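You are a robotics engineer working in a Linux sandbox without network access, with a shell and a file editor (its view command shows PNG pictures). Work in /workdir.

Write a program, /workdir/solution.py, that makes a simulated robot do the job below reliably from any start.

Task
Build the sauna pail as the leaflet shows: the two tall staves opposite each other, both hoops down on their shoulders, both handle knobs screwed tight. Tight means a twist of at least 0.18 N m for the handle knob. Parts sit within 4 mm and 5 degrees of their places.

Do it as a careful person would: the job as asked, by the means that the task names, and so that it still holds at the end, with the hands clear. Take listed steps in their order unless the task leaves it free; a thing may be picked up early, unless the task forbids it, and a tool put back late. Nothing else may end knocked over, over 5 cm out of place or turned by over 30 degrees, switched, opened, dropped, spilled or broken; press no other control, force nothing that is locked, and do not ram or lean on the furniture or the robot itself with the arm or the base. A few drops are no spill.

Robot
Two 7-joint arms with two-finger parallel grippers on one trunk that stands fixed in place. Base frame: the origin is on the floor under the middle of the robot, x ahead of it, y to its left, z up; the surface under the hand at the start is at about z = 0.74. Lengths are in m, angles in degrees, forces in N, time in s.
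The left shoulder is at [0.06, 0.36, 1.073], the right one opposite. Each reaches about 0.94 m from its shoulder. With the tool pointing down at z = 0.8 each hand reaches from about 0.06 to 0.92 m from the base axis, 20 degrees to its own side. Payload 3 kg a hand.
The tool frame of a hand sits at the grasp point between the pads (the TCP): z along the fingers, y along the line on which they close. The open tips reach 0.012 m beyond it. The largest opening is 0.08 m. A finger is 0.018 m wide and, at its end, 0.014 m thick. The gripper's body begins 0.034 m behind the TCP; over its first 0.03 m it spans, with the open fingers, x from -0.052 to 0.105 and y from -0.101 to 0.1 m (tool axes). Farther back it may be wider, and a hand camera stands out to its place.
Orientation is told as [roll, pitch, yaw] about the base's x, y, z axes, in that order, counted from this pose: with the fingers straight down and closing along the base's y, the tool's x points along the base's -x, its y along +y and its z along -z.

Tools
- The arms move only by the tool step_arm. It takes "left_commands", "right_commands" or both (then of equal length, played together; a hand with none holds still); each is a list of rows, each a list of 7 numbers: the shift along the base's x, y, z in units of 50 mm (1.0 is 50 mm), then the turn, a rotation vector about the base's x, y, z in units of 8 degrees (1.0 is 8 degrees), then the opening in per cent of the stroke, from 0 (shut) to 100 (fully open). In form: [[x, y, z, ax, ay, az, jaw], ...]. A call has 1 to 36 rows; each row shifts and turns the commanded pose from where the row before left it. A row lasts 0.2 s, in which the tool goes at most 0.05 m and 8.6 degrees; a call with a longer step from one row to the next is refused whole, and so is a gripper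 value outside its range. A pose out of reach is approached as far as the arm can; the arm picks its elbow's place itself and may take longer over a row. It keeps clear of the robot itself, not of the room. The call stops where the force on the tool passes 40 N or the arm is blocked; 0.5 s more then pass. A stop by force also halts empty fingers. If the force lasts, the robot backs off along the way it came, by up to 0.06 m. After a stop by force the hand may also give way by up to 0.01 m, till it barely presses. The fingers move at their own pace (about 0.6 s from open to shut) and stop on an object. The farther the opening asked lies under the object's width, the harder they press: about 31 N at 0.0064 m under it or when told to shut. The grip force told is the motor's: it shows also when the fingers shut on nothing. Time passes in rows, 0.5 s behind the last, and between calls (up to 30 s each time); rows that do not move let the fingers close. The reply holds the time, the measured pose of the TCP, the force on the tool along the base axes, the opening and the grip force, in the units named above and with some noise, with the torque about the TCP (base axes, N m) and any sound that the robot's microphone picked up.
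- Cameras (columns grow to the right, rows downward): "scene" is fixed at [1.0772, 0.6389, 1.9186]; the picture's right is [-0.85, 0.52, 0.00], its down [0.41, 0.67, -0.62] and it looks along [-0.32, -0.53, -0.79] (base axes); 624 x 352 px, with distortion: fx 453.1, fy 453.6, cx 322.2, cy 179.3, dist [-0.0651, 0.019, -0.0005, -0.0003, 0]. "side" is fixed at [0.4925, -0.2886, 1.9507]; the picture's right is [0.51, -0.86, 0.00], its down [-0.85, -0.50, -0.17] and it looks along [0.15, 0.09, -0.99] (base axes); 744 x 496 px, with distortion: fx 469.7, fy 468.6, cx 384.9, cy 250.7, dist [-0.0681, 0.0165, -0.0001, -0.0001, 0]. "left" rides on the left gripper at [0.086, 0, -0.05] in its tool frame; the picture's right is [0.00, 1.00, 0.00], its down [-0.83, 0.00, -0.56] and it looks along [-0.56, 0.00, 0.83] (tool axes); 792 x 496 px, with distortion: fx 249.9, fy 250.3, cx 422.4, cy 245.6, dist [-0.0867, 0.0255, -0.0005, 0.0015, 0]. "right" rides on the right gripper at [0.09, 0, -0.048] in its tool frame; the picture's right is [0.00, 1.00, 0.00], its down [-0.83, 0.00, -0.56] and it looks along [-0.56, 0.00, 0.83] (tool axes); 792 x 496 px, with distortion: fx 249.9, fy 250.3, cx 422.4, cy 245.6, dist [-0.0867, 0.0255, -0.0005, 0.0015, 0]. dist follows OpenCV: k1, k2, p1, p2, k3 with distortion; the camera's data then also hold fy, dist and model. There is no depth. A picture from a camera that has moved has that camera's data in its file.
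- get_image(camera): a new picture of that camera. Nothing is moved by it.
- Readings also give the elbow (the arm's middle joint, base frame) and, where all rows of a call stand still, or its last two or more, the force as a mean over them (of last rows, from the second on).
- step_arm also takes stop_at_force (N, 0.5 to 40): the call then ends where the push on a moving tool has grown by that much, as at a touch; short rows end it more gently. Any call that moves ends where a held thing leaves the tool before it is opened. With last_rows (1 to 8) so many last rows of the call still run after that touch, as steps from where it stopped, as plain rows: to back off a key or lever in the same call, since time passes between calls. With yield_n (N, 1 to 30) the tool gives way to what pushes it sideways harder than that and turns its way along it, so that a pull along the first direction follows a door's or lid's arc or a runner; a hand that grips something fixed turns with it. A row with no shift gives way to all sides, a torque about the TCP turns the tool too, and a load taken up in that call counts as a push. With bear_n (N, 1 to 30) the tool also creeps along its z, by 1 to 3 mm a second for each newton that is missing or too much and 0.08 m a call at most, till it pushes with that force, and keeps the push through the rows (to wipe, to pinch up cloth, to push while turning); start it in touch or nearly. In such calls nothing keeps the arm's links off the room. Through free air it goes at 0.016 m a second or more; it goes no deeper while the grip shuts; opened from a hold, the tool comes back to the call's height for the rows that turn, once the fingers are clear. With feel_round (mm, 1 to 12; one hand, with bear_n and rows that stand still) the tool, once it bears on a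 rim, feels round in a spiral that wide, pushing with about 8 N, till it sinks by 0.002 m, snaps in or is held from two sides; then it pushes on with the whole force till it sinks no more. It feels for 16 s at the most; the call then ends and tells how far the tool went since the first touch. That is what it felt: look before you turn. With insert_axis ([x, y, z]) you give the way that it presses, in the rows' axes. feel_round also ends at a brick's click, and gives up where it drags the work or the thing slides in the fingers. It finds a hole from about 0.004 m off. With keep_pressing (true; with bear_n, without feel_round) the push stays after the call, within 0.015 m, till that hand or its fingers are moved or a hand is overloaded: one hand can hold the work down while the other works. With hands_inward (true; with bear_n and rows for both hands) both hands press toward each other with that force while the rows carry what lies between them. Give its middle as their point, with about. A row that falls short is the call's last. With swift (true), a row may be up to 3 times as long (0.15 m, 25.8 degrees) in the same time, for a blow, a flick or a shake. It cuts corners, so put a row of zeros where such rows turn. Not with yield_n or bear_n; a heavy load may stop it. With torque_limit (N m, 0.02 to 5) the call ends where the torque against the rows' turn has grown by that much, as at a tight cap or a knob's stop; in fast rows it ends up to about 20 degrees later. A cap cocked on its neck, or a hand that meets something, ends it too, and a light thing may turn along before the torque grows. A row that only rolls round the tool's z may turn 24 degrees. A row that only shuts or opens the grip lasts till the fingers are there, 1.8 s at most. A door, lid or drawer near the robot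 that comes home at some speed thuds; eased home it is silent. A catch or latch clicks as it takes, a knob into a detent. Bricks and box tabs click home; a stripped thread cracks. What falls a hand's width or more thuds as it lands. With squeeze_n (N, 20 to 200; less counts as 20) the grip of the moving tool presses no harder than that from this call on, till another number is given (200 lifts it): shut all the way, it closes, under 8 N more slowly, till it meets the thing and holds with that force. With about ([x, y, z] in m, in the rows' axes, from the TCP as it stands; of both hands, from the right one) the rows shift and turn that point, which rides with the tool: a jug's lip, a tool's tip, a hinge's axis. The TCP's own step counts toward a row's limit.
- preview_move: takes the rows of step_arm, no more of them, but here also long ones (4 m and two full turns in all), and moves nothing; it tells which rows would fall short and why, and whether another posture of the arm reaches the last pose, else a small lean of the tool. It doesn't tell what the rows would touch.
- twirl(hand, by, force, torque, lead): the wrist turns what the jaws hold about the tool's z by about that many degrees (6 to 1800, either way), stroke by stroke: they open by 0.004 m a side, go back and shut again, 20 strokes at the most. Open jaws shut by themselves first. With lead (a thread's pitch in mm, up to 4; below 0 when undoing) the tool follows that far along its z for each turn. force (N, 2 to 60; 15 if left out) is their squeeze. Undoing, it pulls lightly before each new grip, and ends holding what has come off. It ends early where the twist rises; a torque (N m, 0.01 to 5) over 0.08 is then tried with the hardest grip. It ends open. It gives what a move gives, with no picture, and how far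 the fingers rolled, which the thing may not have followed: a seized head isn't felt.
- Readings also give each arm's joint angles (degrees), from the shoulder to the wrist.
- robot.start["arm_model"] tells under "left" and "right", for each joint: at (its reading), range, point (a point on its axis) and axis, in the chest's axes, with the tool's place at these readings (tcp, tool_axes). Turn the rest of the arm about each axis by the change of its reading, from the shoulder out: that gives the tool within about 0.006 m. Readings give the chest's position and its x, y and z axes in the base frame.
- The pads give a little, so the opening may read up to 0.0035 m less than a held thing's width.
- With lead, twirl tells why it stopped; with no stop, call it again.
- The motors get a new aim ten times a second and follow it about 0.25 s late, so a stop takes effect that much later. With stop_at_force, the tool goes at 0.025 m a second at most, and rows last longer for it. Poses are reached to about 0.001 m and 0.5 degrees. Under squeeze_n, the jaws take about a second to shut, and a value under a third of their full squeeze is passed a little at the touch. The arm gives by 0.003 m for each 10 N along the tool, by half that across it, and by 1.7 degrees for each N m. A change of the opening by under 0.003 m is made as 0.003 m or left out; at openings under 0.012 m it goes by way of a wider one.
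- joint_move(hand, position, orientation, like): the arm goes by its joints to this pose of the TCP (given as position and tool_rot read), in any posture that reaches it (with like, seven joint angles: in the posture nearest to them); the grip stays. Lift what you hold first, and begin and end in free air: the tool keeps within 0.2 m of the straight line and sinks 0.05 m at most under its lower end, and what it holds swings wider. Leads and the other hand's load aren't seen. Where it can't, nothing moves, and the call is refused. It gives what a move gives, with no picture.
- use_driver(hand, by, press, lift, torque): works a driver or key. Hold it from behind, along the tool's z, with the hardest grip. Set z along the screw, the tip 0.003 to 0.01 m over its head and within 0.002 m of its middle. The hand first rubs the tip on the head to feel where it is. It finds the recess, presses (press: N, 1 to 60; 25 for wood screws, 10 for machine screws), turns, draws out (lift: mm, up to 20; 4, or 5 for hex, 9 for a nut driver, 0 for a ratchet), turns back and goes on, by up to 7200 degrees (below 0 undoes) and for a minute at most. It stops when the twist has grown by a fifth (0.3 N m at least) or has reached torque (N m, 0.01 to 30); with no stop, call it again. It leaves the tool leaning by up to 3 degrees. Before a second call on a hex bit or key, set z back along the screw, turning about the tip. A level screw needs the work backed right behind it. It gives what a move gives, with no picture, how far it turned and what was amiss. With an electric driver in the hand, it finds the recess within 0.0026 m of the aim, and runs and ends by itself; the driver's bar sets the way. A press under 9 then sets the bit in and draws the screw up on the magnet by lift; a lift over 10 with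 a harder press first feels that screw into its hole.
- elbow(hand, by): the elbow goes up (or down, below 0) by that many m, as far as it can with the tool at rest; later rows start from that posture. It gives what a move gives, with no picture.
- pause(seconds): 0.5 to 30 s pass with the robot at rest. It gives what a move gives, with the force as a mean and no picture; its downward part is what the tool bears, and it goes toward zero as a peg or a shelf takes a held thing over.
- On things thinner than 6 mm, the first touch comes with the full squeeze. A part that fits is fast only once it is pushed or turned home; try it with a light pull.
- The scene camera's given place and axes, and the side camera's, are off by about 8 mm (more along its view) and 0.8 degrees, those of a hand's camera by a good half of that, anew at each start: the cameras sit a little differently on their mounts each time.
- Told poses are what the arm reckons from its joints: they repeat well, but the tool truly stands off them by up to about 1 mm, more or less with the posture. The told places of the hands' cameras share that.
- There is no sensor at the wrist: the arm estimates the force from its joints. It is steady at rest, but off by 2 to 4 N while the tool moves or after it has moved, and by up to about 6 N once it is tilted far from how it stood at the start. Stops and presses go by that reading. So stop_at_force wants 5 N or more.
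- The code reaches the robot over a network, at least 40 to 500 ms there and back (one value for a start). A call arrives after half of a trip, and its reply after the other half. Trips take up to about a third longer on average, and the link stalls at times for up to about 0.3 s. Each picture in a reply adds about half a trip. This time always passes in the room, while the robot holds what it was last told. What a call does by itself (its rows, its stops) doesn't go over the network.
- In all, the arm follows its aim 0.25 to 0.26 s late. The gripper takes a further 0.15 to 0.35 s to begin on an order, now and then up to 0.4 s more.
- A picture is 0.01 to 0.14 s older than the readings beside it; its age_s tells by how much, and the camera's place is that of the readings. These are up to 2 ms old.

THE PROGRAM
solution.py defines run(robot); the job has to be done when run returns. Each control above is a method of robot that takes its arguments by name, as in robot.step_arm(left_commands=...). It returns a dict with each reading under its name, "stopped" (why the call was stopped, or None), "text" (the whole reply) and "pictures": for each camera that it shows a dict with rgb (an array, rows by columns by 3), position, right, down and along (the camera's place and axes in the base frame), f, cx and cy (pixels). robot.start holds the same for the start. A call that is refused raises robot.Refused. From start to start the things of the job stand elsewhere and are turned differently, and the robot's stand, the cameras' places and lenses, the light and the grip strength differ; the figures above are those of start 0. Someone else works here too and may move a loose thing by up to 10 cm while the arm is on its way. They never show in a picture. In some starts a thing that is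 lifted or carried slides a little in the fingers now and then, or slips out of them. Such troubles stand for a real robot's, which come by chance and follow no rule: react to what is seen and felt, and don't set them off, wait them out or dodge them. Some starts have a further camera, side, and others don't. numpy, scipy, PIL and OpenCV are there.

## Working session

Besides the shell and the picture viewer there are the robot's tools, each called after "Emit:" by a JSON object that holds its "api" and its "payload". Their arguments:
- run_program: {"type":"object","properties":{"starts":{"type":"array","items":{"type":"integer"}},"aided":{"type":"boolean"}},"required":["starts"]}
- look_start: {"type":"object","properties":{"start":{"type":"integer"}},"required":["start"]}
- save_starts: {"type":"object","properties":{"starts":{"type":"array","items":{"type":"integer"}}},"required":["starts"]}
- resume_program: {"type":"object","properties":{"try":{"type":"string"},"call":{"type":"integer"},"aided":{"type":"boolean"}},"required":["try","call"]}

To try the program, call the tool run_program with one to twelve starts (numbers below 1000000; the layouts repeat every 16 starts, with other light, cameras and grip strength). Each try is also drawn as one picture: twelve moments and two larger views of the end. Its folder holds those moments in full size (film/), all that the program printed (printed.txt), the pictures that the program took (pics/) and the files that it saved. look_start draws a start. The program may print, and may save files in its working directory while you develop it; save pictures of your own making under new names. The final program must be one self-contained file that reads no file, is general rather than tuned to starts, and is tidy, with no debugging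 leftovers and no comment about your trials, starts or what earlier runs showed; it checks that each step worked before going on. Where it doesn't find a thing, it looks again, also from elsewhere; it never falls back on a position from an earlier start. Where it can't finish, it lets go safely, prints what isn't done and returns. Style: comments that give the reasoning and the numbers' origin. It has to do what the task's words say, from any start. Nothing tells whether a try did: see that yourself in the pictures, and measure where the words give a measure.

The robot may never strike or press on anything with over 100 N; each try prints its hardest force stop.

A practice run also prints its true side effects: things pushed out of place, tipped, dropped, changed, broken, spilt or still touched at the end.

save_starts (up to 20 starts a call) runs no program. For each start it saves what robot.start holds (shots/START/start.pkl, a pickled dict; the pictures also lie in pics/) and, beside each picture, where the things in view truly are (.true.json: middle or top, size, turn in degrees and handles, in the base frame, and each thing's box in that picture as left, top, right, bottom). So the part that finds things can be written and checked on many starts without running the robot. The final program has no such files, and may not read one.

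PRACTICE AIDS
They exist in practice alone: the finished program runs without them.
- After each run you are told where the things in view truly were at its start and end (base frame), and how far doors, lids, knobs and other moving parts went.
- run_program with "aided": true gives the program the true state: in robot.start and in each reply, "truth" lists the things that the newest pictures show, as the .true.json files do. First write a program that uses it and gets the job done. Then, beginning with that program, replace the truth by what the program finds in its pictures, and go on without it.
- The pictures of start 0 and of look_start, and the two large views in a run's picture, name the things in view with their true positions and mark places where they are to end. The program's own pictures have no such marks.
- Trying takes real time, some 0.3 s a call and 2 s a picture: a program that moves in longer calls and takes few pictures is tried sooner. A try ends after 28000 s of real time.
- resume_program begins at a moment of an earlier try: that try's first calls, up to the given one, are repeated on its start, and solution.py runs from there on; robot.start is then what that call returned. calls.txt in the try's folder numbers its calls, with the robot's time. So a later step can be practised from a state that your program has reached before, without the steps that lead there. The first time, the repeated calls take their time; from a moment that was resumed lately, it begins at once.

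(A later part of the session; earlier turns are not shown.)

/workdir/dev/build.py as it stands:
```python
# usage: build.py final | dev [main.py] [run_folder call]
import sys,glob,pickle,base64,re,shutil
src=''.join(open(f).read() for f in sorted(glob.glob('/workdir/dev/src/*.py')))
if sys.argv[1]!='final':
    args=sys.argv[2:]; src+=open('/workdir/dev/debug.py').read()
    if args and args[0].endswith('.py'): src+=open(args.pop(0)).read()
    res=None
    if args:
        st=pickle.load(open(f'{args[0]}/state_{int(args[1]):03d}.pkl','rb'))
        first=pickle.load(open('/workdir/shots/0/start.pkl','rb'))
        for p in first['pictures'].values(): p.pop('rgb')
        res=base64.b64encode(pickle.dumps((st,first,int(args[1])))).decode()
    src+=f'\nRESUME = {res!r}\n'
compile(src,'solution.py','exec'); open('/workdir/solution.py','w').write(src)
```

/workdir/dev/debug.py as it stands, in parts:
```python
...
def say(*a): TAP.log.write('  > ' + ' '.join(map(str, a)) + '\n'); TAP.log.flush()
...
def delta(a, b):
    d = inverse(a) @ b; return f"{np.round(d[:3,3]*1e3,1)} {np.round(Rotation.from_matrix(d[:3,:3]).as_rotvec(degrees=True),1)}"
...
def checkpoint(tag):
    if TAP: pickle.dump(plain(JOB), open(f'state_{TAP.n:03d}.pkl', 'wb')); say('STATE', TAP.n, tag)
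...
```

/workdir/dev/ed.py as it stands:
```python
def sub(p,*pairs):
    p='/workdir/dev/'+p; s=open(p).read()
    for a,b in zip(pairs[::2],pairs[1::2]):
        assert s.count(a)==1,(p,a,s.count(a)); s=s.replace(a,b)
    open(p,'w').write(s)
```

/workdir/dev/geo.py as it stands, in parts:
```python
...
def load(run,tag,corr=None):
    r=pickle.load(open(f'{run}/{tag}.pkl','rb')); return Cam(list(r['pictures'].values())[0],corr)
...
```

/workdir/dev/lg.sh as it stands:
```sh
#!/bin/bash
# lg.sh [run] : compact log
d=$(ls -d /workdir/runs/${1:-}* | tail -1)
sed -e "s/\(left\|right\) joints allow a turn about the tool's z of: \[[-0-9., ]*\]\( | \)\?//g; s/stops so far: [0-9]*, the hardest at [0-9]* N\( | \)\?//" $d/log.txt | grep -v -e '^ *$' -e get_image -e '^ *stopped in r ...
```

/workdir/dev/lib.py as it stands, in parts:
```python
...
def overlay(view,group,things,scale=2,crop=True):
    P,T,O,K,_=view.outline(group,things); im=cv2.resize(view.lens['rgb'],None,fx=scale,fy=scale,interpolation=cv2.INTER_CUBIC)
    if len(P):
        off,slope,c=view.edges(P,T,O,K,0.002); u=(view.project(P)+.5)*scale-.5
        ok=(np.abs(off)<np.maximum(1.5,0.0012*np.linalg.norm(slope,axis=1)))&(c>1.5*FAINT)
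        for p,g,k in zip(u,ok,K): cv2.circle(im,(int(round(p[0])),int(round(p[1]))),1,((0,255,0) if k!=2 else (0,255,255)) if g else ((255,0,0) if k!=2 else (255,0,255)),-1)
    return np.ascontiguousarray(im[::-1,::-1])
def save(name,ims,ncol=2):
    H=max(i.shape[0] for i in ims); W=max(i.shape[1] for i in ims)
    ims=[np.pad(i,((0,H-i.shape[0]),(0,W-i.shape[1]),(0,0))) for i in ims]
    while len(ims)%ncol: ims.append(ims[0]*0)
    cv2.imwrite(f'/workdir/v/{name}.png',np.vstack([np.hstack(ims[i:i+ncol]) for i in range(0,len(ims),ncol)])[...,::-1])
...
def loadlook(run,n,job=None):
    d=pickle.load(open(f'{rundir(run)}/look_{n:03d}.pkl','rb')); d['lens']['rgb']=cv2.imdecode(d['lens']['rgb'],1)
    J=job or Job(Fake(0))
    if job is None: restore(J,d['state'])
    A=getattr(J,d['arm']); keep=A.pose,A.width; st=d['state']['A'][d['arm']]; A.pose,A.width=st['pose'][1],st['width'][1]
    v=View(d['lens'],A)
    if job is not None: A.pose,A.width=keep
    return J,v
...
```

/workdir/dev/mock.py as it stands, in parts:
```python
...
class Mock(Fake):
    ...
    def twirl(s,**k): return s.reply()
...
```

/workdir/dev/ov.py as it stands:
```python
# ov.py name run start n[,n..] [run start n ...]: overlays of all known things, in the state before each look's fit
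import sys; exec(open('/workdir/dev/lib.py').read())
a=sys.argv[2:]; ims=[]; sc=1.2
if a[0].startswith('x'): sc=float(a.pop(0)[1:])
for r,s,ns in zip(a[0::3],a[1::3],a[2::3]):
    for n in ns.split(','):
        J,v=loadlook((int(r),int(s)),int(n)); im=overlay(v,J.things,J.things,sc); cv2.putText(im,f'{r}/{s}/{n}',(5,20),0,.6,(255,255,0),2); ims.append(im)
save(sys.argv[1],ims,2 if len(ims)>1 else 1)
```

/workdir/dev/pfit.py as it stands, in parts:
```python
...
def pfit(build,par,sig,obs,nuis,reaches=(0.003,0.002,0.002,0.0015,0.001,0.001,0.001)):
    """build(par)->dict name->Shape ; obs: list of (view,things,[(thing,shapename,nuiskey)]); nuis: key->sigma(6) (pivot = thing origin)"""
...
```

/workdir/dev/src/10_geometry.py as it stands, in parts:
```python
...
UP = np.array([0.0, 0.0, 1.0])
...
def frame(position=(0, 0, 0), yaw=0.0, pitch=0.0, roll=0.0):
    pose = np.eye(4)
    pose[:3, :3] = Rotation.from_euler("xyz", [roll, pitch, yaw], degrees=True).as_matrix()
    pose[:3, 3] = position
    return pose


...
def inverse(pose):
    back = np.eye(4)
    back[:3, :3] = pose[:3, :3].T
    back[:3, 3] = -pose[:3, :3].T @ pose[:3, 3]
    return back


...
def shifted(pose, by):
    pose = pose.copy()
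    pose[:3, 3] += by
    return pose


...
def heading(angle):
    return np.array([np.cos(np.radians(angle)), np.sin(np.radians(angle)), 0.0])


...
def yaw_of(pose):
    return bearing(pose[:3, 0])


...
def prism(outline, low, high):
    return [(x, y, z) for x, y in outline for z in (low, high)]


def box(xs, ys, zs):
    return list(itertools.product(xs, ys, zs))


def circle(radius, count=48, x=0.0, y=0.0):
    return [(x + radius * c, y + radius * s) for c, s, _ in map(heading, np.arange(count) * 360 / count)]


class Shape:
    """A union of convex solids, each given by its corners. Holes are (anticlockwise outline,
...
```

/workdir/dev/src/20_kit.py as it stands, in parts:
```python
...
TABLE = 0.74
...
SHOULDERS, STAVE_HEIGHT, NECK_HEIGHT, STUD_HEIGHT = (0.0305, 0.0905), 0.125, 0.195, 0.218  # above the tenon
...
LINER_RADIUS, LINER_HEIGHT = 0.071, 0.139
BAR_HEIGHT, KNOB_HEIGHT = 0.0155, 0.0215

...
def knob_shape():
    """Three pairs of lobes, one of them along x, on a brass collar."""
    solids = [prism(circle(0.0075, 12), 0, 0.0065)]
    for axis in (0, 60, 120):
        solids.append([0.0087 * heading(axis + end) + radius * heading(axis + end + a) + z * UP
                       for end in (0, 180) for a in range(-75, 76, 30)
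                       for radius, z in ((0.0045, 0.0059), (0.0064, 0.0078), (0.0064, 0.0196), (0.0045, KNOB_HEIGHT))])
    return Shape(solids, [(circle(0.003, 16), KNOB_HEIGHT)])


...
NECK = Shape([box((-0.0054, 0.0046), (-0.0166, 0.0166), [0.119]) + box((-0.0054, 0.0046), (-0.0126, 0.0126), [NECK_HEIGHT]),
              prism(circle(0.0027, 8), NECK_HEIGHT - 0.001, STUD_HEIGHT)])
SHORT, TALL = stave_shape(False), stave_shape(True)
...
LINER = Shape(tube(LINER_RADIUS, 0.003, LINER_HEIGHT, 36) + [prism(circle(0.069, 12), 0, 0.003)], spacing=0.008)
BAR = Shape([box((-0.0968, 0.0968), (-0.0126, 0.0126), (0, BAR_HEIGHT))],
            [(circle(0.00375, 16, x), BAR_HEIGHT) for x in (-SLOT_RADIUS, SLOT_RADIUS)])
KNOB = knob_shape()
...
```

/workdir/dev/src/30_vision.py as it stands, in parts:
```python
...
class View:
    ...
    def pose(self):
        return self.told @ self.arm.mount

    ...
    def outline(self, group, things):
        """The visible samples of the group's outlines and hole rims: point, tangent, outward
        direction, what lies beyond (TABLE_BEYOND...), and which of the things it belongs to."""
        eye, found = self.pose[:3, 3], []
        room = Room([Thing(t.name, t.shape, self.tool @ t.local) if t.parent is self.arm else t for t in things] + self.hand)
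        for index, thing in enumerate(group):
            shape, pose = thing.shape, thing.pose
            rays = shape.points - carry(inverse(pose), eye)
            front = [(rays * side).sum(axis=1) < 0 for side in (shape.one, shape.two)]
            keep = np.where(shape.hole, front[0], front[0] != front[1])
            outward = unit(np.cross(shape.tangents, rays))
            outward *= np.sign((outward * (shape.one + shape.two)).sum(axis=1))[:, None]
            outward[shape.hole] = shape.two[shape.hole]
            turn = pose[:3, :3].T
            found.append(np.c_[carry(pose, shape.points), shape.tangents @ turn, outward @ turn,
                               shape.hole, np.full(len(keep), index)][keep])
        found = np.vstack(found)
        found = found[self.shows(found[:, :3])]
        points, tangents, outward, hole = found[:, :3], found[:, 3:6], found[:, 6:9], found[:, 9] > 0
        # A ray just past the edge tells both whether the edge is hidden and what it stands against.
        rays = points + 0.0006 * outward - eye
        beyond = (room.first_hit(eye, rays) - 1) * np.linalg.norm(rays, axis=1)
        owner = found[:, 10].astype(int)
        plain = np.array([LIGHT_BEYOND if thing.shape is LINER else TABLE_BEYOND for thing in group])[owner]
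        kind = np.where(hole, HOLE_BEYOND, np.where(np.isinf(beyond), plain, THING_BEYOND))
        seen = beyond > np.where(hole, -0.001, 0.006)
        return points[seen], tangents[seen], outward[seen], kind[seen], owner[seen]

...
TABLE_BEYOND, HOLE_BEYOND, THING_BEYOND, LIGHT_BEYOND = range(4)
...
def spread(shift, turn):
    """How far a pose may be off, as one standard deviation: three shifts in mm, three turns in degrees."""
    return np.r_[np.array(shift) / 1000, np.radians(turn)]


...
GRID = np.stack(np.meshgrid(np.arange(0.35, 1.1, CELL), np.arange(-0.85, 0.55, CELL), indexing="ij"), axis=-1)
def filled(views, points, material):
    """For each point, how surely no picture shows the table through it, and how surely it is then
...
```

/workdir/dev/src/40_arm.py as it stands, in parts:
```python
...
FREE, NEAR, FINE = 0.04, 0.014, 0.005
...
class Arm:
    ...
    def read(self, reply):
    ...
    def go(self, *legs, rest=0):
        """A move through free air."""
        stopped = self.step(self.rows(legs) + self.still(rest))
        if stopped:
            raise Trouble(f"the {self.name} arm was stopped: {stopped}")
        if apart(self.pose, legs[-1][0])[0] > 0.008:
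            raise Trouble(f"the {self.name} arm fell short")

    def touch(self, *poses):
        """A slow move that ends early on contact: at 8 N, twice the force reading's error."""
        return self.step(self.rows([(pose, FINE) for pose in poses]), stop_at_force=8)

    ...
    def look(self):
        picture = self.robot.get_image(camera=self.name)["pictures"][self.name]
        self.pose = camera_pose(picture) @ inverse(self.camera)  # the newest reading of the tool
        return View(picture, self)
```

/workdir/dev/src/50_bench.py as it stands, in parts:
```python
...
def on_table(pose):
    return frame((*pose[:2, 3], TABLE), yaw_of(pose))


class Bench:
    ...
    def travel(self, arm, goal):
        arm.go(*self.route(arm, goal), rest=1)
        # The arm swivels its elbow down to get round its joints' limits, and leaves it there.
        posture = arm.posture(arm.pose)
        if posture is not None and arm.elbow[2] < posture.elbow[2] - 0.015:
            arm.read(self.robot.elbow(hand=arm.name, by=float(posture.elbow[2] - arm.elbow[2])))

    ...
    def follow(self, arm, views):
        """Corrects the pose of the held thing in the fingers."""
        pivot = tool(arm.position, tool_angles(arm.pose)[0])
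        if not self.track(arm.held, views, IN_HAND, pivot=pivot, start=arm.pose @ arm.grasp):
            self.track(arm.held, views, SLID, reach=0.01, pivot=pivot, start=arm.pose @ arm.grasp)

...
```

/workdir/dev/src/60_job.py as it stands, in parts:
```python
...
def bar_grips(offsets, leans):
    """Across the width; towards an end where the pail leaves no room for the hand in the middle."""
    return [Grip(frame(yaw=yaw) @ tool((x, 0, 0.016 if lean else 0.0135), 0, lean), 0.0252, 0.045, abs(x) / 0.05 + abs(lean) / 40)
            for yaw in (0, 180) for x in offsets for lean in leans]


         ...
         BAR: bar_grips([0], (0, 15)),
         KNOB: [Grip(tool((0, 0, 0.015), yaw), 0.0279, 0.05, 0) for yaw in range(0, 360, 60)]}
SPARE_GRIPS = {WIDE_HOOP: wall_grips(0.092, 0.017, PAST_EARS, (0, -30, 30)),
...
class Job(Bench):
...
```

```bash
cd /workdir && dev/lg.sh 016 | cut -c1-190 | sed 's/ posture.*//'; python dev/ov.py a 16 4 $(ls runs/016_start4/look_*.pkl | sed 's/.*look_//; s/.pkl//' | tail -8 | sed -n '1p;2p;6p;7p' | paste -sd,)
```

```text
 > STATE 226 set_bar 
#227 t=595.4 right rows=36 p=[0.571, -0.1381, 0.8003] r=[-0.1, 20.0, 92.1] F=[-0.6, 0.1, 0.3] w=0.0449 g=0.1
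#228 t=596.6 right rows=3 p=[0.5707, -0.1385, 0.7872] r=[-0.1, 20.0, 92.1] F=[-0.8, 0.8, 0.6] w=0.0449 g=0.1
 > arrived [-0.8 0.6 2.9] [0.2 -0. -0.1]
 > track handle bar ok 1.00 n=104 moved [-2.6 -0.7 3.4] [-0.1 0. 0.1] -> handle bar [574.1 -200.7 742.6] yaw 92.0 tilt 0.0
#230 t=598.9 right rows=8 p=[0.5713, -0.1415, 0.7585] r=[-0.1, 20.0, 92.1] F=[0.1, 1.1, 0.6] w=0.0449 g=0.0
#231 t=600.3 right rows=2 p=[0.5714, -0.1412, 0.7585] r=[0.1, 20.3, 92.1] F=[-1.0, -0.3, 0.7] w=0.0253 g=21.1
#232 t=607.0 right rows=26 p=[0.5881, -0.4131, 0.7762] r=[0.2, 19.7, 167.1] F=[1.1, 1.5, -0.3] w=0.0253 g=21.0
 > arrived [-0.4 0.2 -0.3] [-0.1 -0.3 -0.1]
 > track handle bar ok 1.00 n=83 moved [0.4 0.6 -0.9] [-0.1 0. 0.] -> handle bar [647.3 -426.3 759.2] yaw 167.1 tilt 0.5
#234 t=609.4 right rows=7 touch p=[0.5875, -0.4124, 0.7583] r=[-0.2, 20.3, 167.0] F=[-0.3, 1.2, 0.9] w=0.0253 g=20.8 stop=row 7: TOUCH
#235 t=610.7 right rows=2 p=[0.5872, -0.4128, 0.7583] r=[-0.2, 20.3, 166.5] F=[0.0, 0.8, 0.4] w=0.0454 g=0.0
#236 t=617.7 right rows=31 p=[0.6472, -0.4262, 0.7899] r=[-0.1, 15.3, -13.0] F=[-1.4, 0.1, 0.2] w=0.0454 g=0.0
 > arrived [-0.4 0.4 1.] [0.1 0.3 -0.1]
 > track handle bar ok 1.00 n=140 moved [4.4 -0. -0.4] [0. -0.1 -0.3] -> handle bar [642.8 -425.5 739.6] yaw 166.6 tilt 0.1
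#238 t=620.0 right rows=8 p=[0.6428, -0.4263, 0.7561] r=[0.2, 14.8, -13.2] F=[0.0, 1.3, -0.4] w=0.0454 g=0.0
#239 t=621.4 right rows=2 p=[0.6427, -0.4263, 0.7561] r=[0.2, 14.8, -13.3] F=[-0.1, 1.2, -0.3] w=0.0255 g=20.8
#240 t=630.7 right rows=36 p=[0.7293, -0.2007, 1.0648] r=[-0.1, 15.1, 173.1] F=[-0.6, 1.1, -0.8] w=0.0255 g=20.9
#241 t=632.3 right rows=5 p=[0.7288, -0.1706, 1.0646] r=[-0.1, 15.2, -163.3] F=[-0.3, 1.5, -0.9] w=0.0255 g=20.7
 > arrived [-0.2 -0.7 0.3] [0.1 0.2 -0.1]
 > track handle bar ok 0.90 n=72 moved [-0.7 -0.7 0.7] [-0. -0.3 -0.1] -> handle bar [729.6 -169.9 1049.7] yaw 16.6 tilt 0.3
#243 t=634.3 right rows=6 p=[0.7556, -0.2639, 1.0637] r=[0.1, 14.8, -163.2] F=[0.3, 1.5, -0.9] w=0.0255 g=20.2
 > arrived [-1.9 1. -0.1] [-0.2 0.1 -0.1]
 > track handle bar ok 0.92 n=68 moved [0. -0.1 0.1] [0. 0. 0.1] -> handle bar [756.1 -263.5 1049.] yaw 16.8 tilt 0.1
 > track pail ok 0.89 n=312 moved [-0.4 0.6 0.2] [-0. 0.1 0.1] -> pail [742.4 -216.6 741.1] yaw 16.7 tilt 0.1
 > track tall stave ok 0.89 n=60 moved [-0.2 -0. 0.1] [0.1 0.1 0.5] -> tall stave [818.4 -193.9 769.1] yaw 17.2 tilt 0.2
 > track tall stave ok 0.83 n=34 moved [0. -0.1 -0.1] [0. 0.2 0.1] -> tall stave [666.2 -239.3 769.1] yaw -163.2 tilt 0.1
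 > studs [7.96353811e-02 -2.11525638e-04 2.46094311e-01] [-8.02809571e-02 1.49848031e-04 2.45863227e-01]
#245 t=637.2 right rows=5 p=[0.7421, -0.2164, 1.0195] r=[0.1, 14.9, -163.7] F=[-0.9, 1.4, -1.3] w=0.0255 g=21.0
 > arrived [-0.8 0.5 -0.5] [-0.2 0.3 0.2]
 > track handle bar ok 0.87 n=62 moved [0. 0. -0.1] [-0. -0.1 -0.] -> handle bar [742.5 -216.3 1004.2] yaw 16.3 tilt 0.1
#247 t=639.3 right rows=7 touch p=[0.7422, -0.2171, 1.0066] r=[-0.3, 14.5, -163.2] F=[0.3, 0.1, -0.1] w=0.0255 g=20.7
 > track handle bar ok 0.90 n=62 moved [-0. 0. 0.1] [0. 0. -0.] -> handle bar [742.7 -216.9 991.3] yaw 16.8 tilt 0.4
#249 t=642.3 right rows=11 touch p=[0.7416, -0.2163, 0.9793] r=[0.1, 14.9, -163.6] F=[0.0, 1.3, 5.6] w=0.0255 g=21.3
 > track handle bar ok 1.00 n=54 moved [-0.1 0. 0.1] [0.1 0. 0.] -> handle bar [742.3 -216. 964.3] yaw 16.3 tilt 0.1
 > track pail ok 0.86 n=156 moved [0.5 -0.1 0.5] [0. 0. 0.3] -> pail [742.9 -216.6 741.6] yaw 16.9 tilt 0.1
#251 t=644.6 right rows=2 p=[0.7416, -0.2163, 0.9793] r=[0.1, 14.9, -163.6] F=[0.4, 1.6, 0.9] w=0.0445 g=0.0
 > STATE 251 set_knob knob 6
#252 t=656.9 right rows=36 p=[0.636, -0.3734, 0.9495] r=[0.0, 0.2, 16.7] F=[-0.6, 0.9, 0.9] w=0.0505 g=0.1
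#253 t=660.3 right rows=14 p=[0.6356, -0.3734, 0.7914] r=[0.0, 0.2, 16.7] F=[1.3, 0.9, 1.0] w=0.0505 g=0.0
 > arrived [0.1 -0.7 3.2] [-0. 0.2 -0.1]
 > track knob ok 1.00 n=56 moved [-0.3 -0.1 1.8] [0. -0. -0.4] -> knob [635.3 -372.8 739.9] yaw 16.2 tilt 0.0
#255 t=662.9 right rows=9 p=[0.6348, -0.3727, 0.7552] r=[-0.3, -0.1, 16.2] F=[-0.8, 0.5, -0.9] w=0.0505 g=0.0
#256 t=664.4 right rows=2 p=[0.6347, -0.3727, 0.7553] r=[-0.3, -0.2, 16.2] F=[-0.2, 0.4, 0.1] w=0.0298 g=20.9
#257 t=671.6 right rows=32 p=[0.6787, -0.278, 1.0206] r=[0.1, 0.0, -163.3] F=[0.0, -0.3, -1.6] w=0.0298 g=20.3
 > arrived [-0.2 0.1 0.1] [-0.1 0.1 0.2]
 > track knob ok 0.72 n=51 moved [-0.2 0.5 -0.5] [-0.1 -0.2 0.] -> knob [679.9 -277.4 1005.2] yaw -163.3 tilt 0.4
#259 t=673.4 right rows=5 p=[0.6546, -0.2017, 1.0216] r=[-0.2, 0.3, -162.9] F=[-1.2, 0.1, -1.5] w=0.0298 g=20.8
 > arrived [-0.8 0.6 -0.4] [0.3 0.2 -0.2]
 > track knob ok 0.82 n=50 moved [-0.1 -0. 0.] [-0. -0. -0.] -> knob [656. -200.8 1006.] yaw -162.9 tilt 0.3
 > track pail ok 0.85 n=392 moved [0.3 -0.5 -1.4] [-0.3 -0.2 -0.5] -> pail [743.3 -216.9 740.3] yaw 16.4 tilt 0.3
 > track tall stave ok 0.98 n=46 moved [0.1 -0. 0.1] [-0.2 -0. -0.1] -> tall stave [666.8 -239.2 768.1] yaw -163.6 tilt 0.3
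 > STATE 260 surveyed
 > EXC KeyError() set_knob:1255 < attempt:1260 < build:1278
 > STATE 260 end
```

View /workdir/v/a.png

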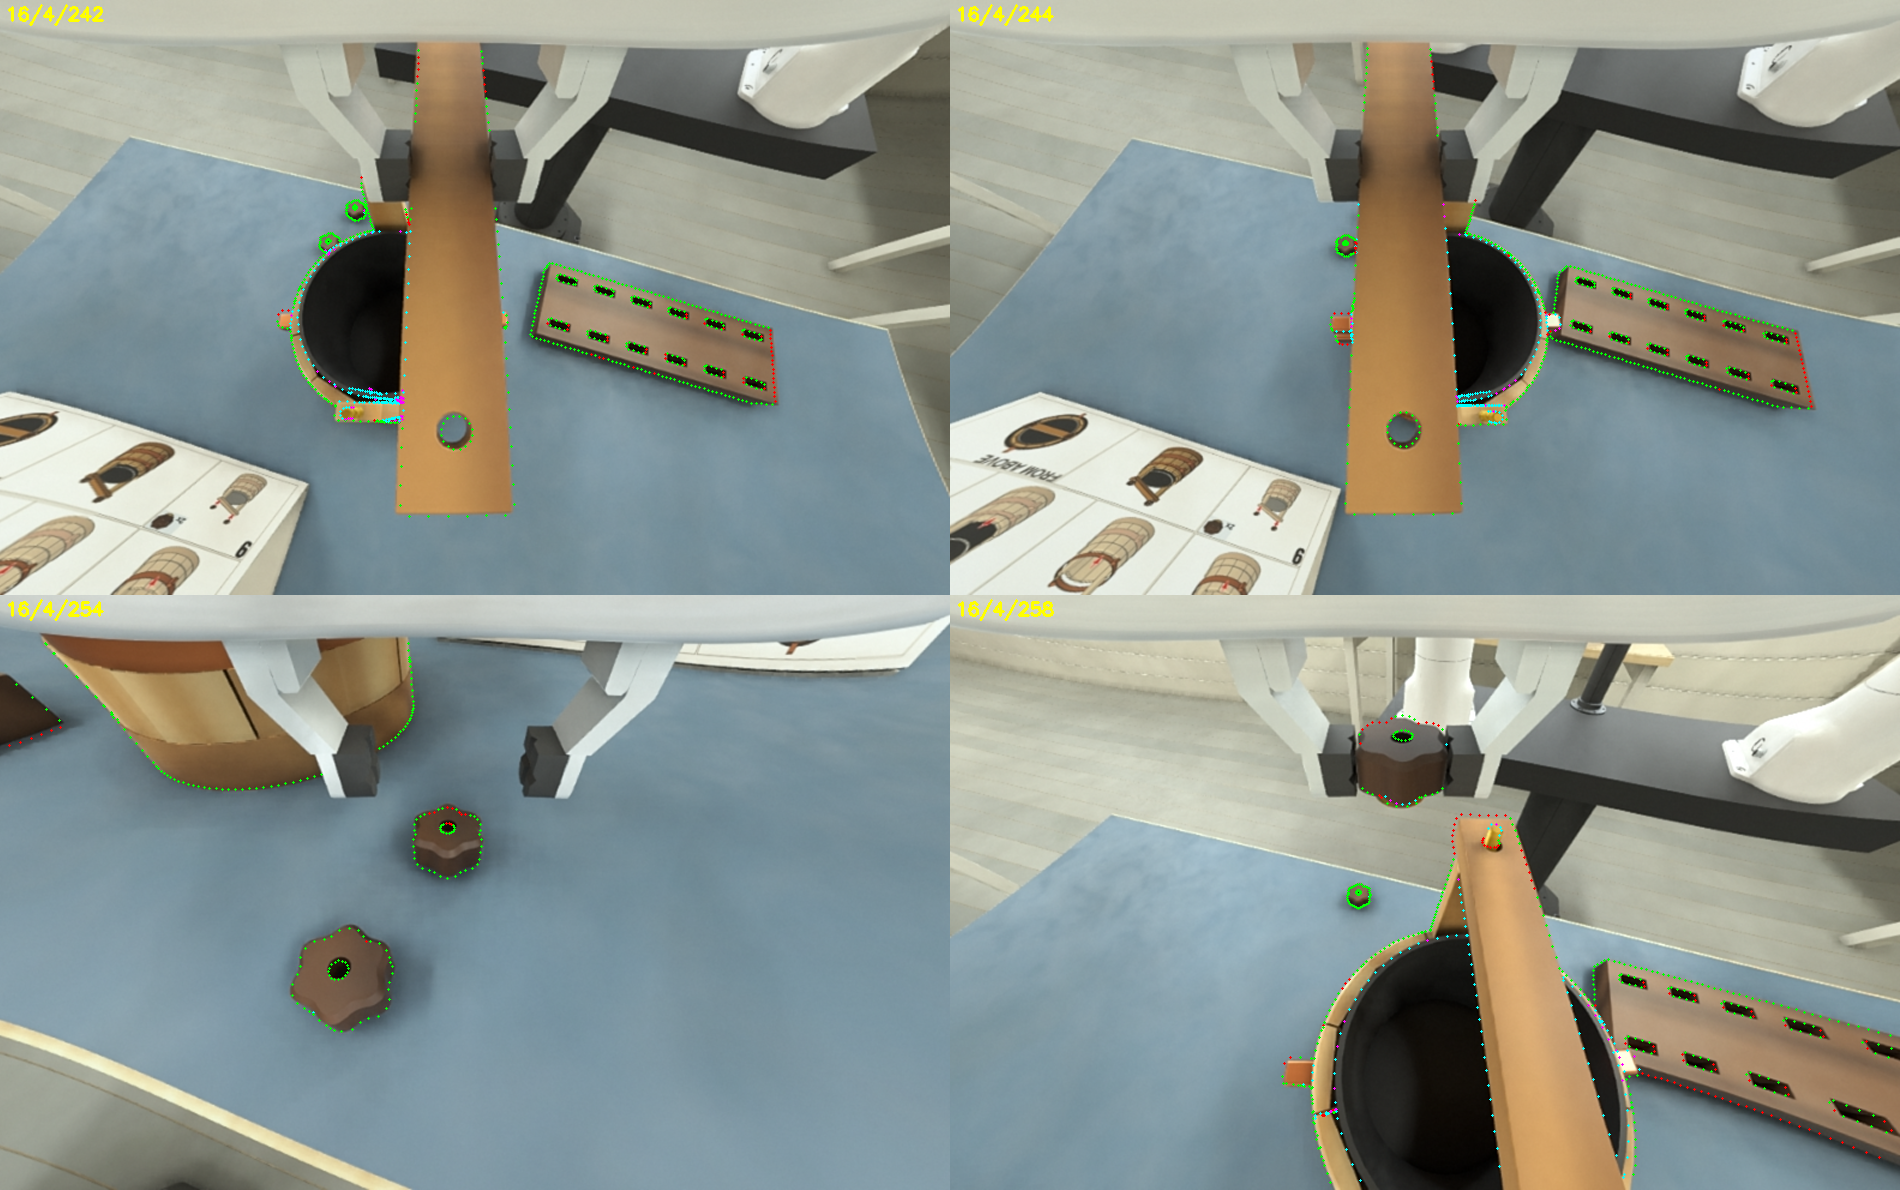

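```bash
cd /workdir && cat dev/pfit.py; cat dev/t3.py | head -20; python - <<'E'
exec(open('/workdir/dev/lib.py').read())
ims=[]
for n,(x0,y0,w,h) in ((258,(300,60,200,160)),(260,(270,60,200,160)),(254,(200,150,260,220)),(244,(320,290,200,160))):
    J,v=loadlook((16,4),n); im=v.lens['rgb'][::-1,::-1][y0:y0+h,x0:x0+w]; ims.append(cv2.resize(im,(700,560),interpolation=cv2.INTER_CUBIC))
save('a',ims)
d=pickle.load(open('runs/016_start4/look_258.pkl','rb')); print(d['truth'])
E
```

```text
# generic parametric shape fit with the production View. 
from scipy.spatial import cKDTree
def pfit(build,par,sig,obs,nuis,reaches=(0.003,0.002,0.002,0.0015,0.001,0.001,0.001)):
    """build(par)->dict name->Shape ; obs: list of (view,things,[(thing,shapename,nuiskey)]); nuis: key->sigma(6) (pivot = thing origin)"""
    names=list(par); x=np.array([par[n] for n in names],float); x0=x.copy(); S=np.array([sig[n] for n in names])
    keys=list(nuis); N=len(x)+6*len(keys); scale=np.r_[S,np.concatenate([nuis[k] for k in keys])]; tot=np.zeros(N)
    base={id(t):t.pose.copy() for _,_,L in obs for t,_,_ in L}
    for reach in reaches:
        x=x0+tot[:len(x)]*S; sh=build(dict(zip(names,x))); D={k:[] for k in sh}
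        for i in range(len(x)):
            y=x.copy(); y[i]+=1e-6; s2=build(dict(zip(names,y)))
            for k in sh:
                d,j=cKDTree(np.c_[s2[k].points,1e-3*np.abs(s2[k].one+s2[k].two)]).query(np.c_[sh[k].points,1e-3*np.abs(sh[k].one+sh[k].two)]); dd=(s2[k].points[j]-sh[k].points)/1e-6; dd[d>1e-4]=0; D[k].append(dd)
        R=[];O=[];W=[]
        for view,things,L in obs:
            for t,k,nk in L:
                i=len(x)+6*keys.index(nk); t.shape=sh[k]; t.pose=base[id(t)]@twist((tot*scale)[i:i+6])
            room=Room(things+view.hand)
            for t,k,nk in L:
                P,T,Ou,K,_=view.outline([t],room)
                if not len(P): continue
                off,slope,c=view.edges(P,T,Ou,K,reach); loc=carry(inverse(t.pose),P); j=cKDTree(sh[k].points).query(loc)[1]; sl=slope@t.pose[:3,:3]
                row=np.zeros((len(P),N)); row[:,:len(x)]=np.einsum('pnk,nk->np',np.array(D[k])[:,j],sl); i=len(x)+6*keys.index(nk); row[:,i:i+6]=np.c_[sl,np.cross(loc,sl)]
                R.append(row*scale);O.append(off);W.append(np.clip(c/FAINT-1,0,1)*np.where(K==THING_BEYOND,.4,1)*.3)
        R,O,W=np.vstack(R),np.concatenate(O),np.concatenate(W); st=np.zeros(N)
        for _ in range(15):
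            w=R.T*(W/((max(.5,reach*400))**2+(O-R@st)**2)); st=np.linalg.solve(w@R+np.eye(N),w@O-tot)
        tot+=st
    C=np.linalg.inv(w@R+np.eye(N)); x=x0+tot[:len(x)]*S
    print('median',np.median(abs(O[W>0.1])).round(3),len(O))
    print({n:f'{v*1e3:.2f}±{np.sqrt(C[i,i])*S[i]*1e3:.2f}' for i,(n,v) in enumerate(zip(names,x))})
    return dict(zip(names,x)),{k:(tot*scale)[len(x)+6*i:len(x)+6*i+6] for i,k in enumerate(keys)}
import sys; sys.argv=['x']
exec(open('dev/mock.py').read())
J,M=mockjob(0); J.choose_handle(); A=J.right
old=Bench.route
def route(self,arm,goal):
    try: return old(self,arm,goal)
    except Trouble:
        print('joint',arm.joints[6]); room=self.room([arm.held])
        for z in (1.04,1.07,1.1):
            a,b=(shifted(p,(z-p[2,3])*UP) for p in (arm.pose,goal))
            for p in [a]+arm.line(a,b,arm.joints[6],0.05,25)[0]:
                po=arm.posture(p); g=self.gaps(arm,p,arm.width,room,arm.held)
                print(np.round(p[:3,3],3),np.round(tool_angles(p)),po and (po.last_joint,round(po.swivel),round(po.stretch,3),round(g.min(),3),(room.things+[None])[g.argmin()].name))
        raise
Bench.route=route
for s,g,j in J.plan_staves()[1]: J.set_stave(s,g,j)
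None
```

View /workdir/v/a.png

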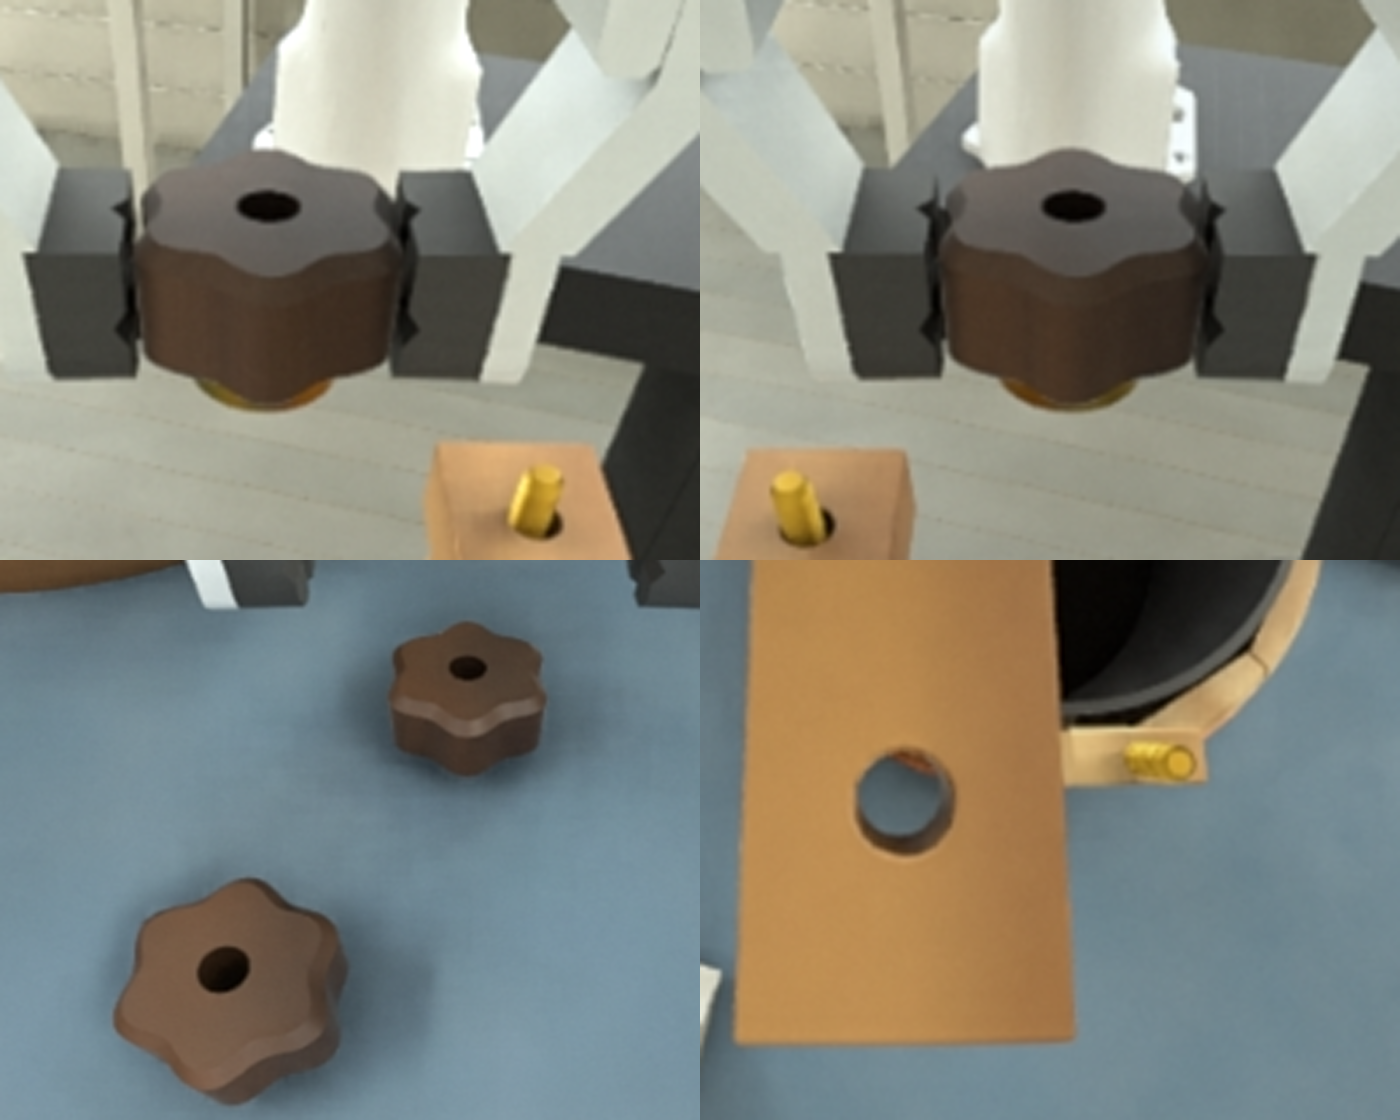

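```bash
cd /workdir && sed -i 's/            room=Room(things+view.hand)/            room=things/' dev/pfit.py && cat > dev/t7.py <<'E'
exec(open('/workdir/dev/lib.py').read()); exec(open('/workdir/dev/pfit.py').read())
def bar(p): return {'b':Shape([box((-p['l'],p['l']),(-p['w'],p['w']),(0,p['h']))],[(circle(p['r'],16,x),p['h']) for x in (-p['x'],p['x'])])}
obs=[];nu={}
def add(run,ns,get,key,sig,fix=None):
    J=None
    for n in ns:
        J,v=loadlook(run,n,J); t=get(J)
        if fix and n==ns[0]: fix(t)
        obs.append((v,J.things,[(t,key,(run,ns[0]))]))
    nu[run,ns[0]]=sig
def tab(t): t.pose=shifted(on_table(t.pose),.0006*UP)
free=spread((3,3,3),(1,1,1)); flat=spread((4,4,.5),(.1,.1,1))
add((16,4),[229],lambda J:J.bar,'b',flat,tab); add((16,4),[237],lambda J:J.bar,'b',flat,tab)
for n in (233,242,244,246,250): add((16,4),[n],lambda J:J.bar,'b',free)
add((16,4),[258,260],lambda J:J.bar,'b',free)
def tilt(t): t.pose=t.pose@frame((-.0795,0,0))@frame((0,0,-.0045),0,0)@frame((.0795,0,0))
print(pfit(bar,dict(l=.0968,w=.0126,h=.0145,r=.00375,x=.0795),dict(l=.002,w=.001,h=.002,r=.001,x=.001),obs,nu)[0])
save('a',[overlay(v,[L[0][0]],T,1.2) for v,T,L in (obs[0],obs[3],obs[-1],obs[-2])])
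def knob(p):
    solids=[prism(circle(p['c'],16),0,p['b']+.0005)]
    for axis in (0,60,120):
        solids.append([(p['R']-p['r'])*heading(axis+end)+radius*heading(axis+end+a)+z*UP for end in (0,180) for a in range(-75,76,30) for radius,z in ((p['r'],p['b']),(p['r'],p['h']-p['k']),(p['r']-p['k'],p['h']))])
    return {'k':Shape(solids,[(circle(p['o'],16),p['h'])])}
obs=[];nu={}
add((16,4),[254],lambda J:J.knobs[0],'k',flat,tab); 
J,v=loadlook((16,4),254); tab(J.knobs[1]); obs.append((v,J.things,[(J.knobs[1],'k',1)])); nu[1]=flat
for n in (229,233,237):
  J,v=loadlook((16,4),n)
  for i in (0,1): tab(J.knobs[i]); obs.append((v,J.things,[(J.knobs[i],'k',(n,i))])); nu[n,i]=flat
for n in (258,260): add((16,4),[n],lambda J:J.knobs[0],'k',spread((2,2,2),(.5,.5,1)))
print(pfit(knob,dict(c=.0085,b=.005,R=.0151,r=.0064,h=.0205,k=.0015,o=.003),dict(c=.002,b=.002,R=.001,r=.002,h=.002,k=.001,o=.001),obs,nu)[0])
save('b',[overlay(v,[L[0][0]],T,3.5)[y:y+560,x:x+700] for (v,T,L),(x,y) in zip((obs[0],obs[1],obs[-1],obs[-2]),((950,500),(700,800),(1000,200),(1000,200)))])
E
python dev/t7.py | grep -v float64
```

```text
median 0.203 858
{'l': '97.27±0.58', 'w': '13.13±0.08', 'h': '13.62±0.60', 'r': '4.13±0.04', 'x': '79.74±0.49'}
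median 0.168 411
{'c': '9.11±0.47', 'b': '6.36±0.48', 'R': '15.25±0.10', 'r': '6.25±0.17', 'h': '20.16±0.43', 'k': '1.90±0.15', 'o': '3.37±0.04'}
```

View /workdir/v/b.png

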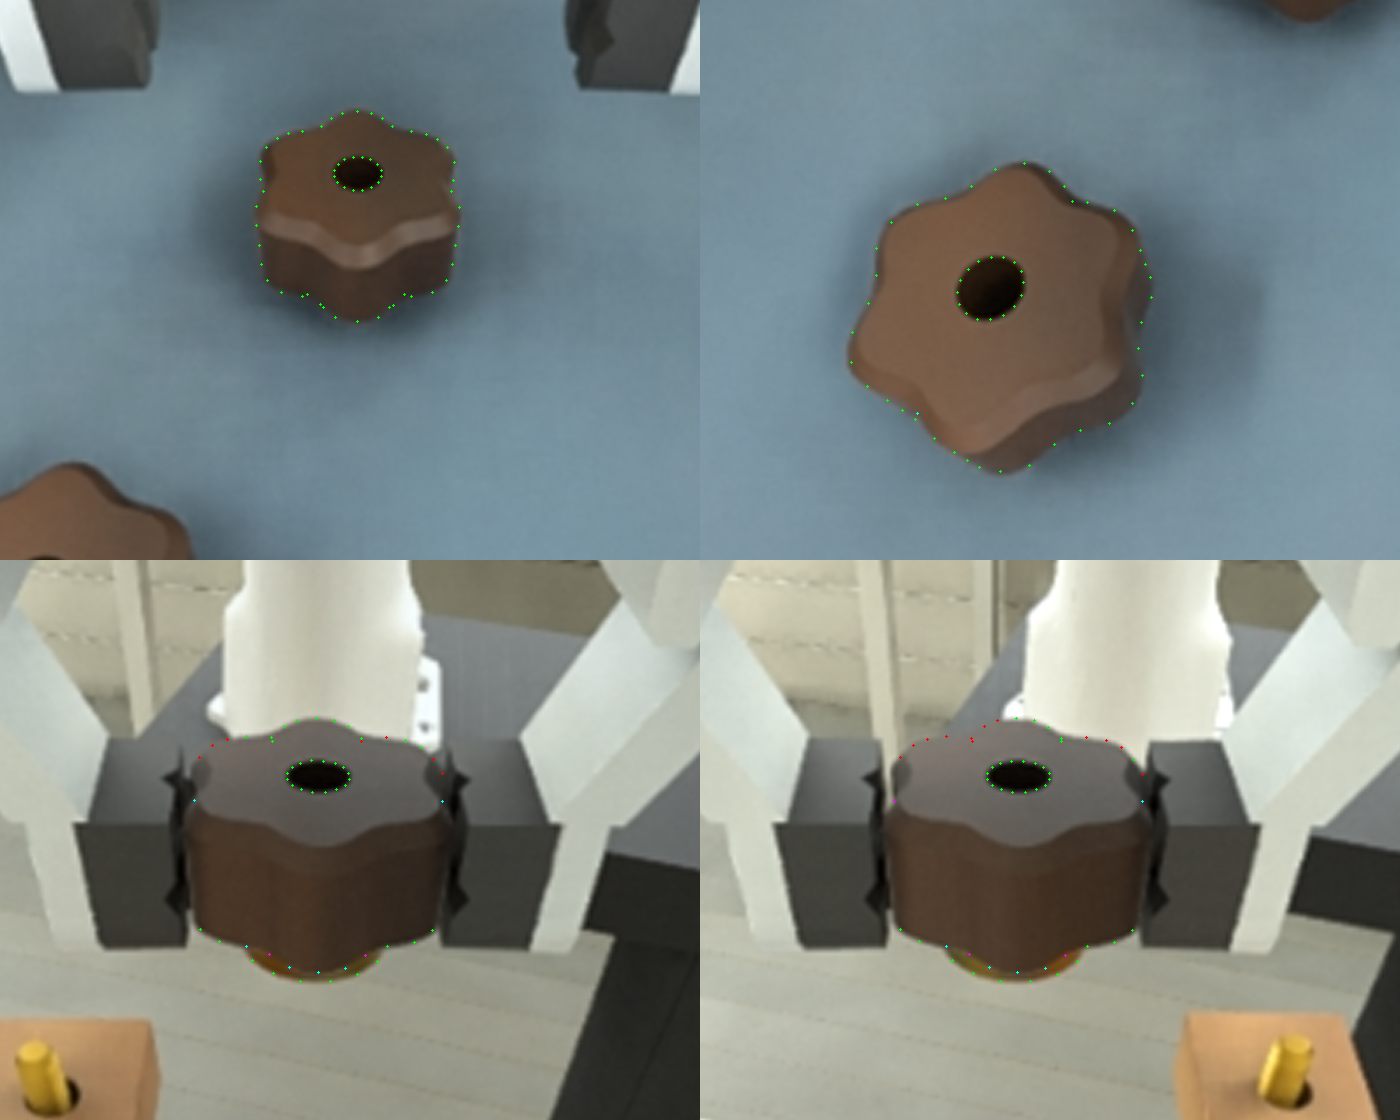

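```bash
cd /workdir && python - <<'E'
exec(open('dev/ed.py').read())
sub('src/20_kit.py',"BAR_HEIGHT, KNOB_HEIGHT = 0.0155, 0.0215","BAR_HEIGHT, KNOB_HEIGHT = 0.014, 0.020",
"prism(circle(0.0075, 12), 0, 0.0065)","prism(circle(0.009, 16), 0, 0.0065)",
"0.0087 * heading(axis + end)","0.009 * heading(axis + end)",
"((0.0045, 0.0059), (0.0064, 0.0078), (0.0064, 0.0196), (0.0045, KNOB_HEIGHT))","((0.0062, 0.0062), (0.0062, 0.0181), (0.0043, KNOB_HEIGHT))",
"(circle(0.003, 16), KNOB_HEIGHT)","(circle(0.0034, 16), KNOB_HEIGHT)",
"box((-0.0968, 0.0968), (-0.0126, 0.0126), (0, BAR_HEIGHT))","box((-0.097, 0.097), (-0.013, 0.013), (0, BAR_HEIGHT))",
"circle(0.00375, 16, x)","circle(0.0041, 16, x)",
"prism(circle(0.0027, 8), NECK_HEIGHT - 0.001, STUD_HEIGHT)","prism(circle(0.003, 10), NECK_HEIGHT - 0.001, STUD_HEIGHT - 0.001) + prism(circle(0.0022, 10), NECK_HEIGHT, STUD_HEIGHT)")
sub('src/30_vision.py',"""        kind = np.where(hole, HOLE_BEYOND, np.where(np.isinf(beyond), plain, THING_BEYOND))
""","""        landing = eye[:2] + rays[:, :2] * (TABLE - eye[2]) / np.minimum(rays[:, 2:], -1e-6)
        free = np.isinf(beyond) & ((landing > GRID[0, 0]) & (landing < GRID[-1, -1])).all(axis=1)
        kind = np.where(hole, HOLE_BEYOND, np.where(free, plain, THING_BEYOND))
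""")
sub('src/60_job.py',"0.0252, 0.045","0.0256, 0.045","yaw), 0.0279, 0.05, 0)","yaw), 0.029, 0.05, 0)")
E
cat > dev/m7.py <<'E'
def MAIN(robot):
    J = Job(robot); R = J.right
    st = J.filled[6]
    seat = st.local @ frame(STUD_HEIGHT * UP)
    seat = frame(seat[:3, 3], yaw_of(inverse(J.pail.pose) @ R.held.pose))
    def holding(z): return J.pail.pose @ seat @ frame((0, 0, z)) @ inverse(R.held.local)
    J.travel(R, holding(0.008)); J.follow(R, [R.look()])
    R.touch(holding(0.008), holding(-0.009)); J.follow(R, [R.look()])
    say('gap', delta(holding(0), R.pose)); checkpoint('touched')
    for k in range(3):
        R.read(robot.twirl(hand='right', by=360, force=15, torque=0.25, lead=1.0)); R.look()
    R.opening = 0.05
    R.go((shifted(R.pose, 0.03 * UP), NEAR), rest=1); R.look()
E
python dev/build.py dev dev/m7.py runs/016_start4 260
```

```text
(no output)
```

Emit:
{"api": "resume_program", "payload": {"try": "016_start4", "call": 260, "aided": true}}

```text
start 4: the program ran to its end; ended at 756 s after 12 calls; force stops 0; side effects: none; picture: runs/017_start4/film.png
truly, at the start (base frame, m): pail bottom middle [0.782, -0.209, 0.754], turned -74.0 degrees; tall handle stave middle [0.664, 0.233, 0.866], turned 89.0 degrees; short stave middle [0.595, -0.032, 0.819], turned 89.0 degrees; short stave middle [0.596, 0.021, 0.819], turned 89.0 degrees; short stave middle [0.596, 0.074, 0.819], turned 89.0 degrees; short stave middle [0.597, 0.127, 0.819], turned 89.0 degrees; short stave middle [0.598, 0.18, 0.819], turned 89.0 degrees; tall handle stave middle [0.664, 0.18, 0.866], turned 89.0 degrees; short stave middle [0.598, 0.233, 0.819], turned 89.0 degrees; short stave middle [0.661, -0.032, 0.819], turned 89.0 degrees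; short stave middle [0.662, 0.021, 0.819], turned 89.0 degrees; short stave middle [0.662, 0.074, 0.819], turned 89.0 degrees; short stave middle [0.663, 0.127, 0.819], turned 89.0 degrees; wide hoop middle [0.808, 0.086, 0.752], turned -95.0 degrees; narrow hoop middle [0.825, -0.454, 0.747], turned -91.0 degrees; pail liner middle [0.619, -0.553, 0.809], turned -85.0 degrees
truly, at the end (base frame, m): pail bottom middle [0.742, -0.218, 0.754], turned -74.0 degrees; tall handle stave middle [0.822, -0.194, 0.867], turned -73.0 degrees; short stave middle [0.661, -0.198, 0.82], turned 77.0 degrees; short stave middle [0.8, -0.157, 0.82], turned -44.0 degrees; short stave middle [0.681, -0.159, 0.82], turned 46.0 degrees; short stave middle [0.719, -0.137, 0.82], turned 16.0 degrees; short stave middle [0.762, -0.136, 0.82], turned -14.0 degrees; tall handle stave middle [0.66, -0.242, 0.867], turned 104.0 degrees; short stave middle [0.684, -0.279, 0.82], turned 136.0 degrees; short stave middle [0.803, -0.276, 0.82], turned -134.0 degrees; short stave middle [0.766, -0.299, 0.82], turned -164.0 degrees; short stave middle [0.722, -0.299, 0.82], turned 166.0 degrees; wide hoop middle [0.742, -0.218, 0.81], turned -74.0 degrees; narrow hoop middle [0.742, -0.218, 0.865], turned -72.0 degrees; pail liner middle [0.741, -0.218, 0.837], turned -38.0 degrees; pail handle middle [0.741, -0.218, 0.97], turned -163.0 degrees
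calls 272 clock 756.2 cpu 1
```

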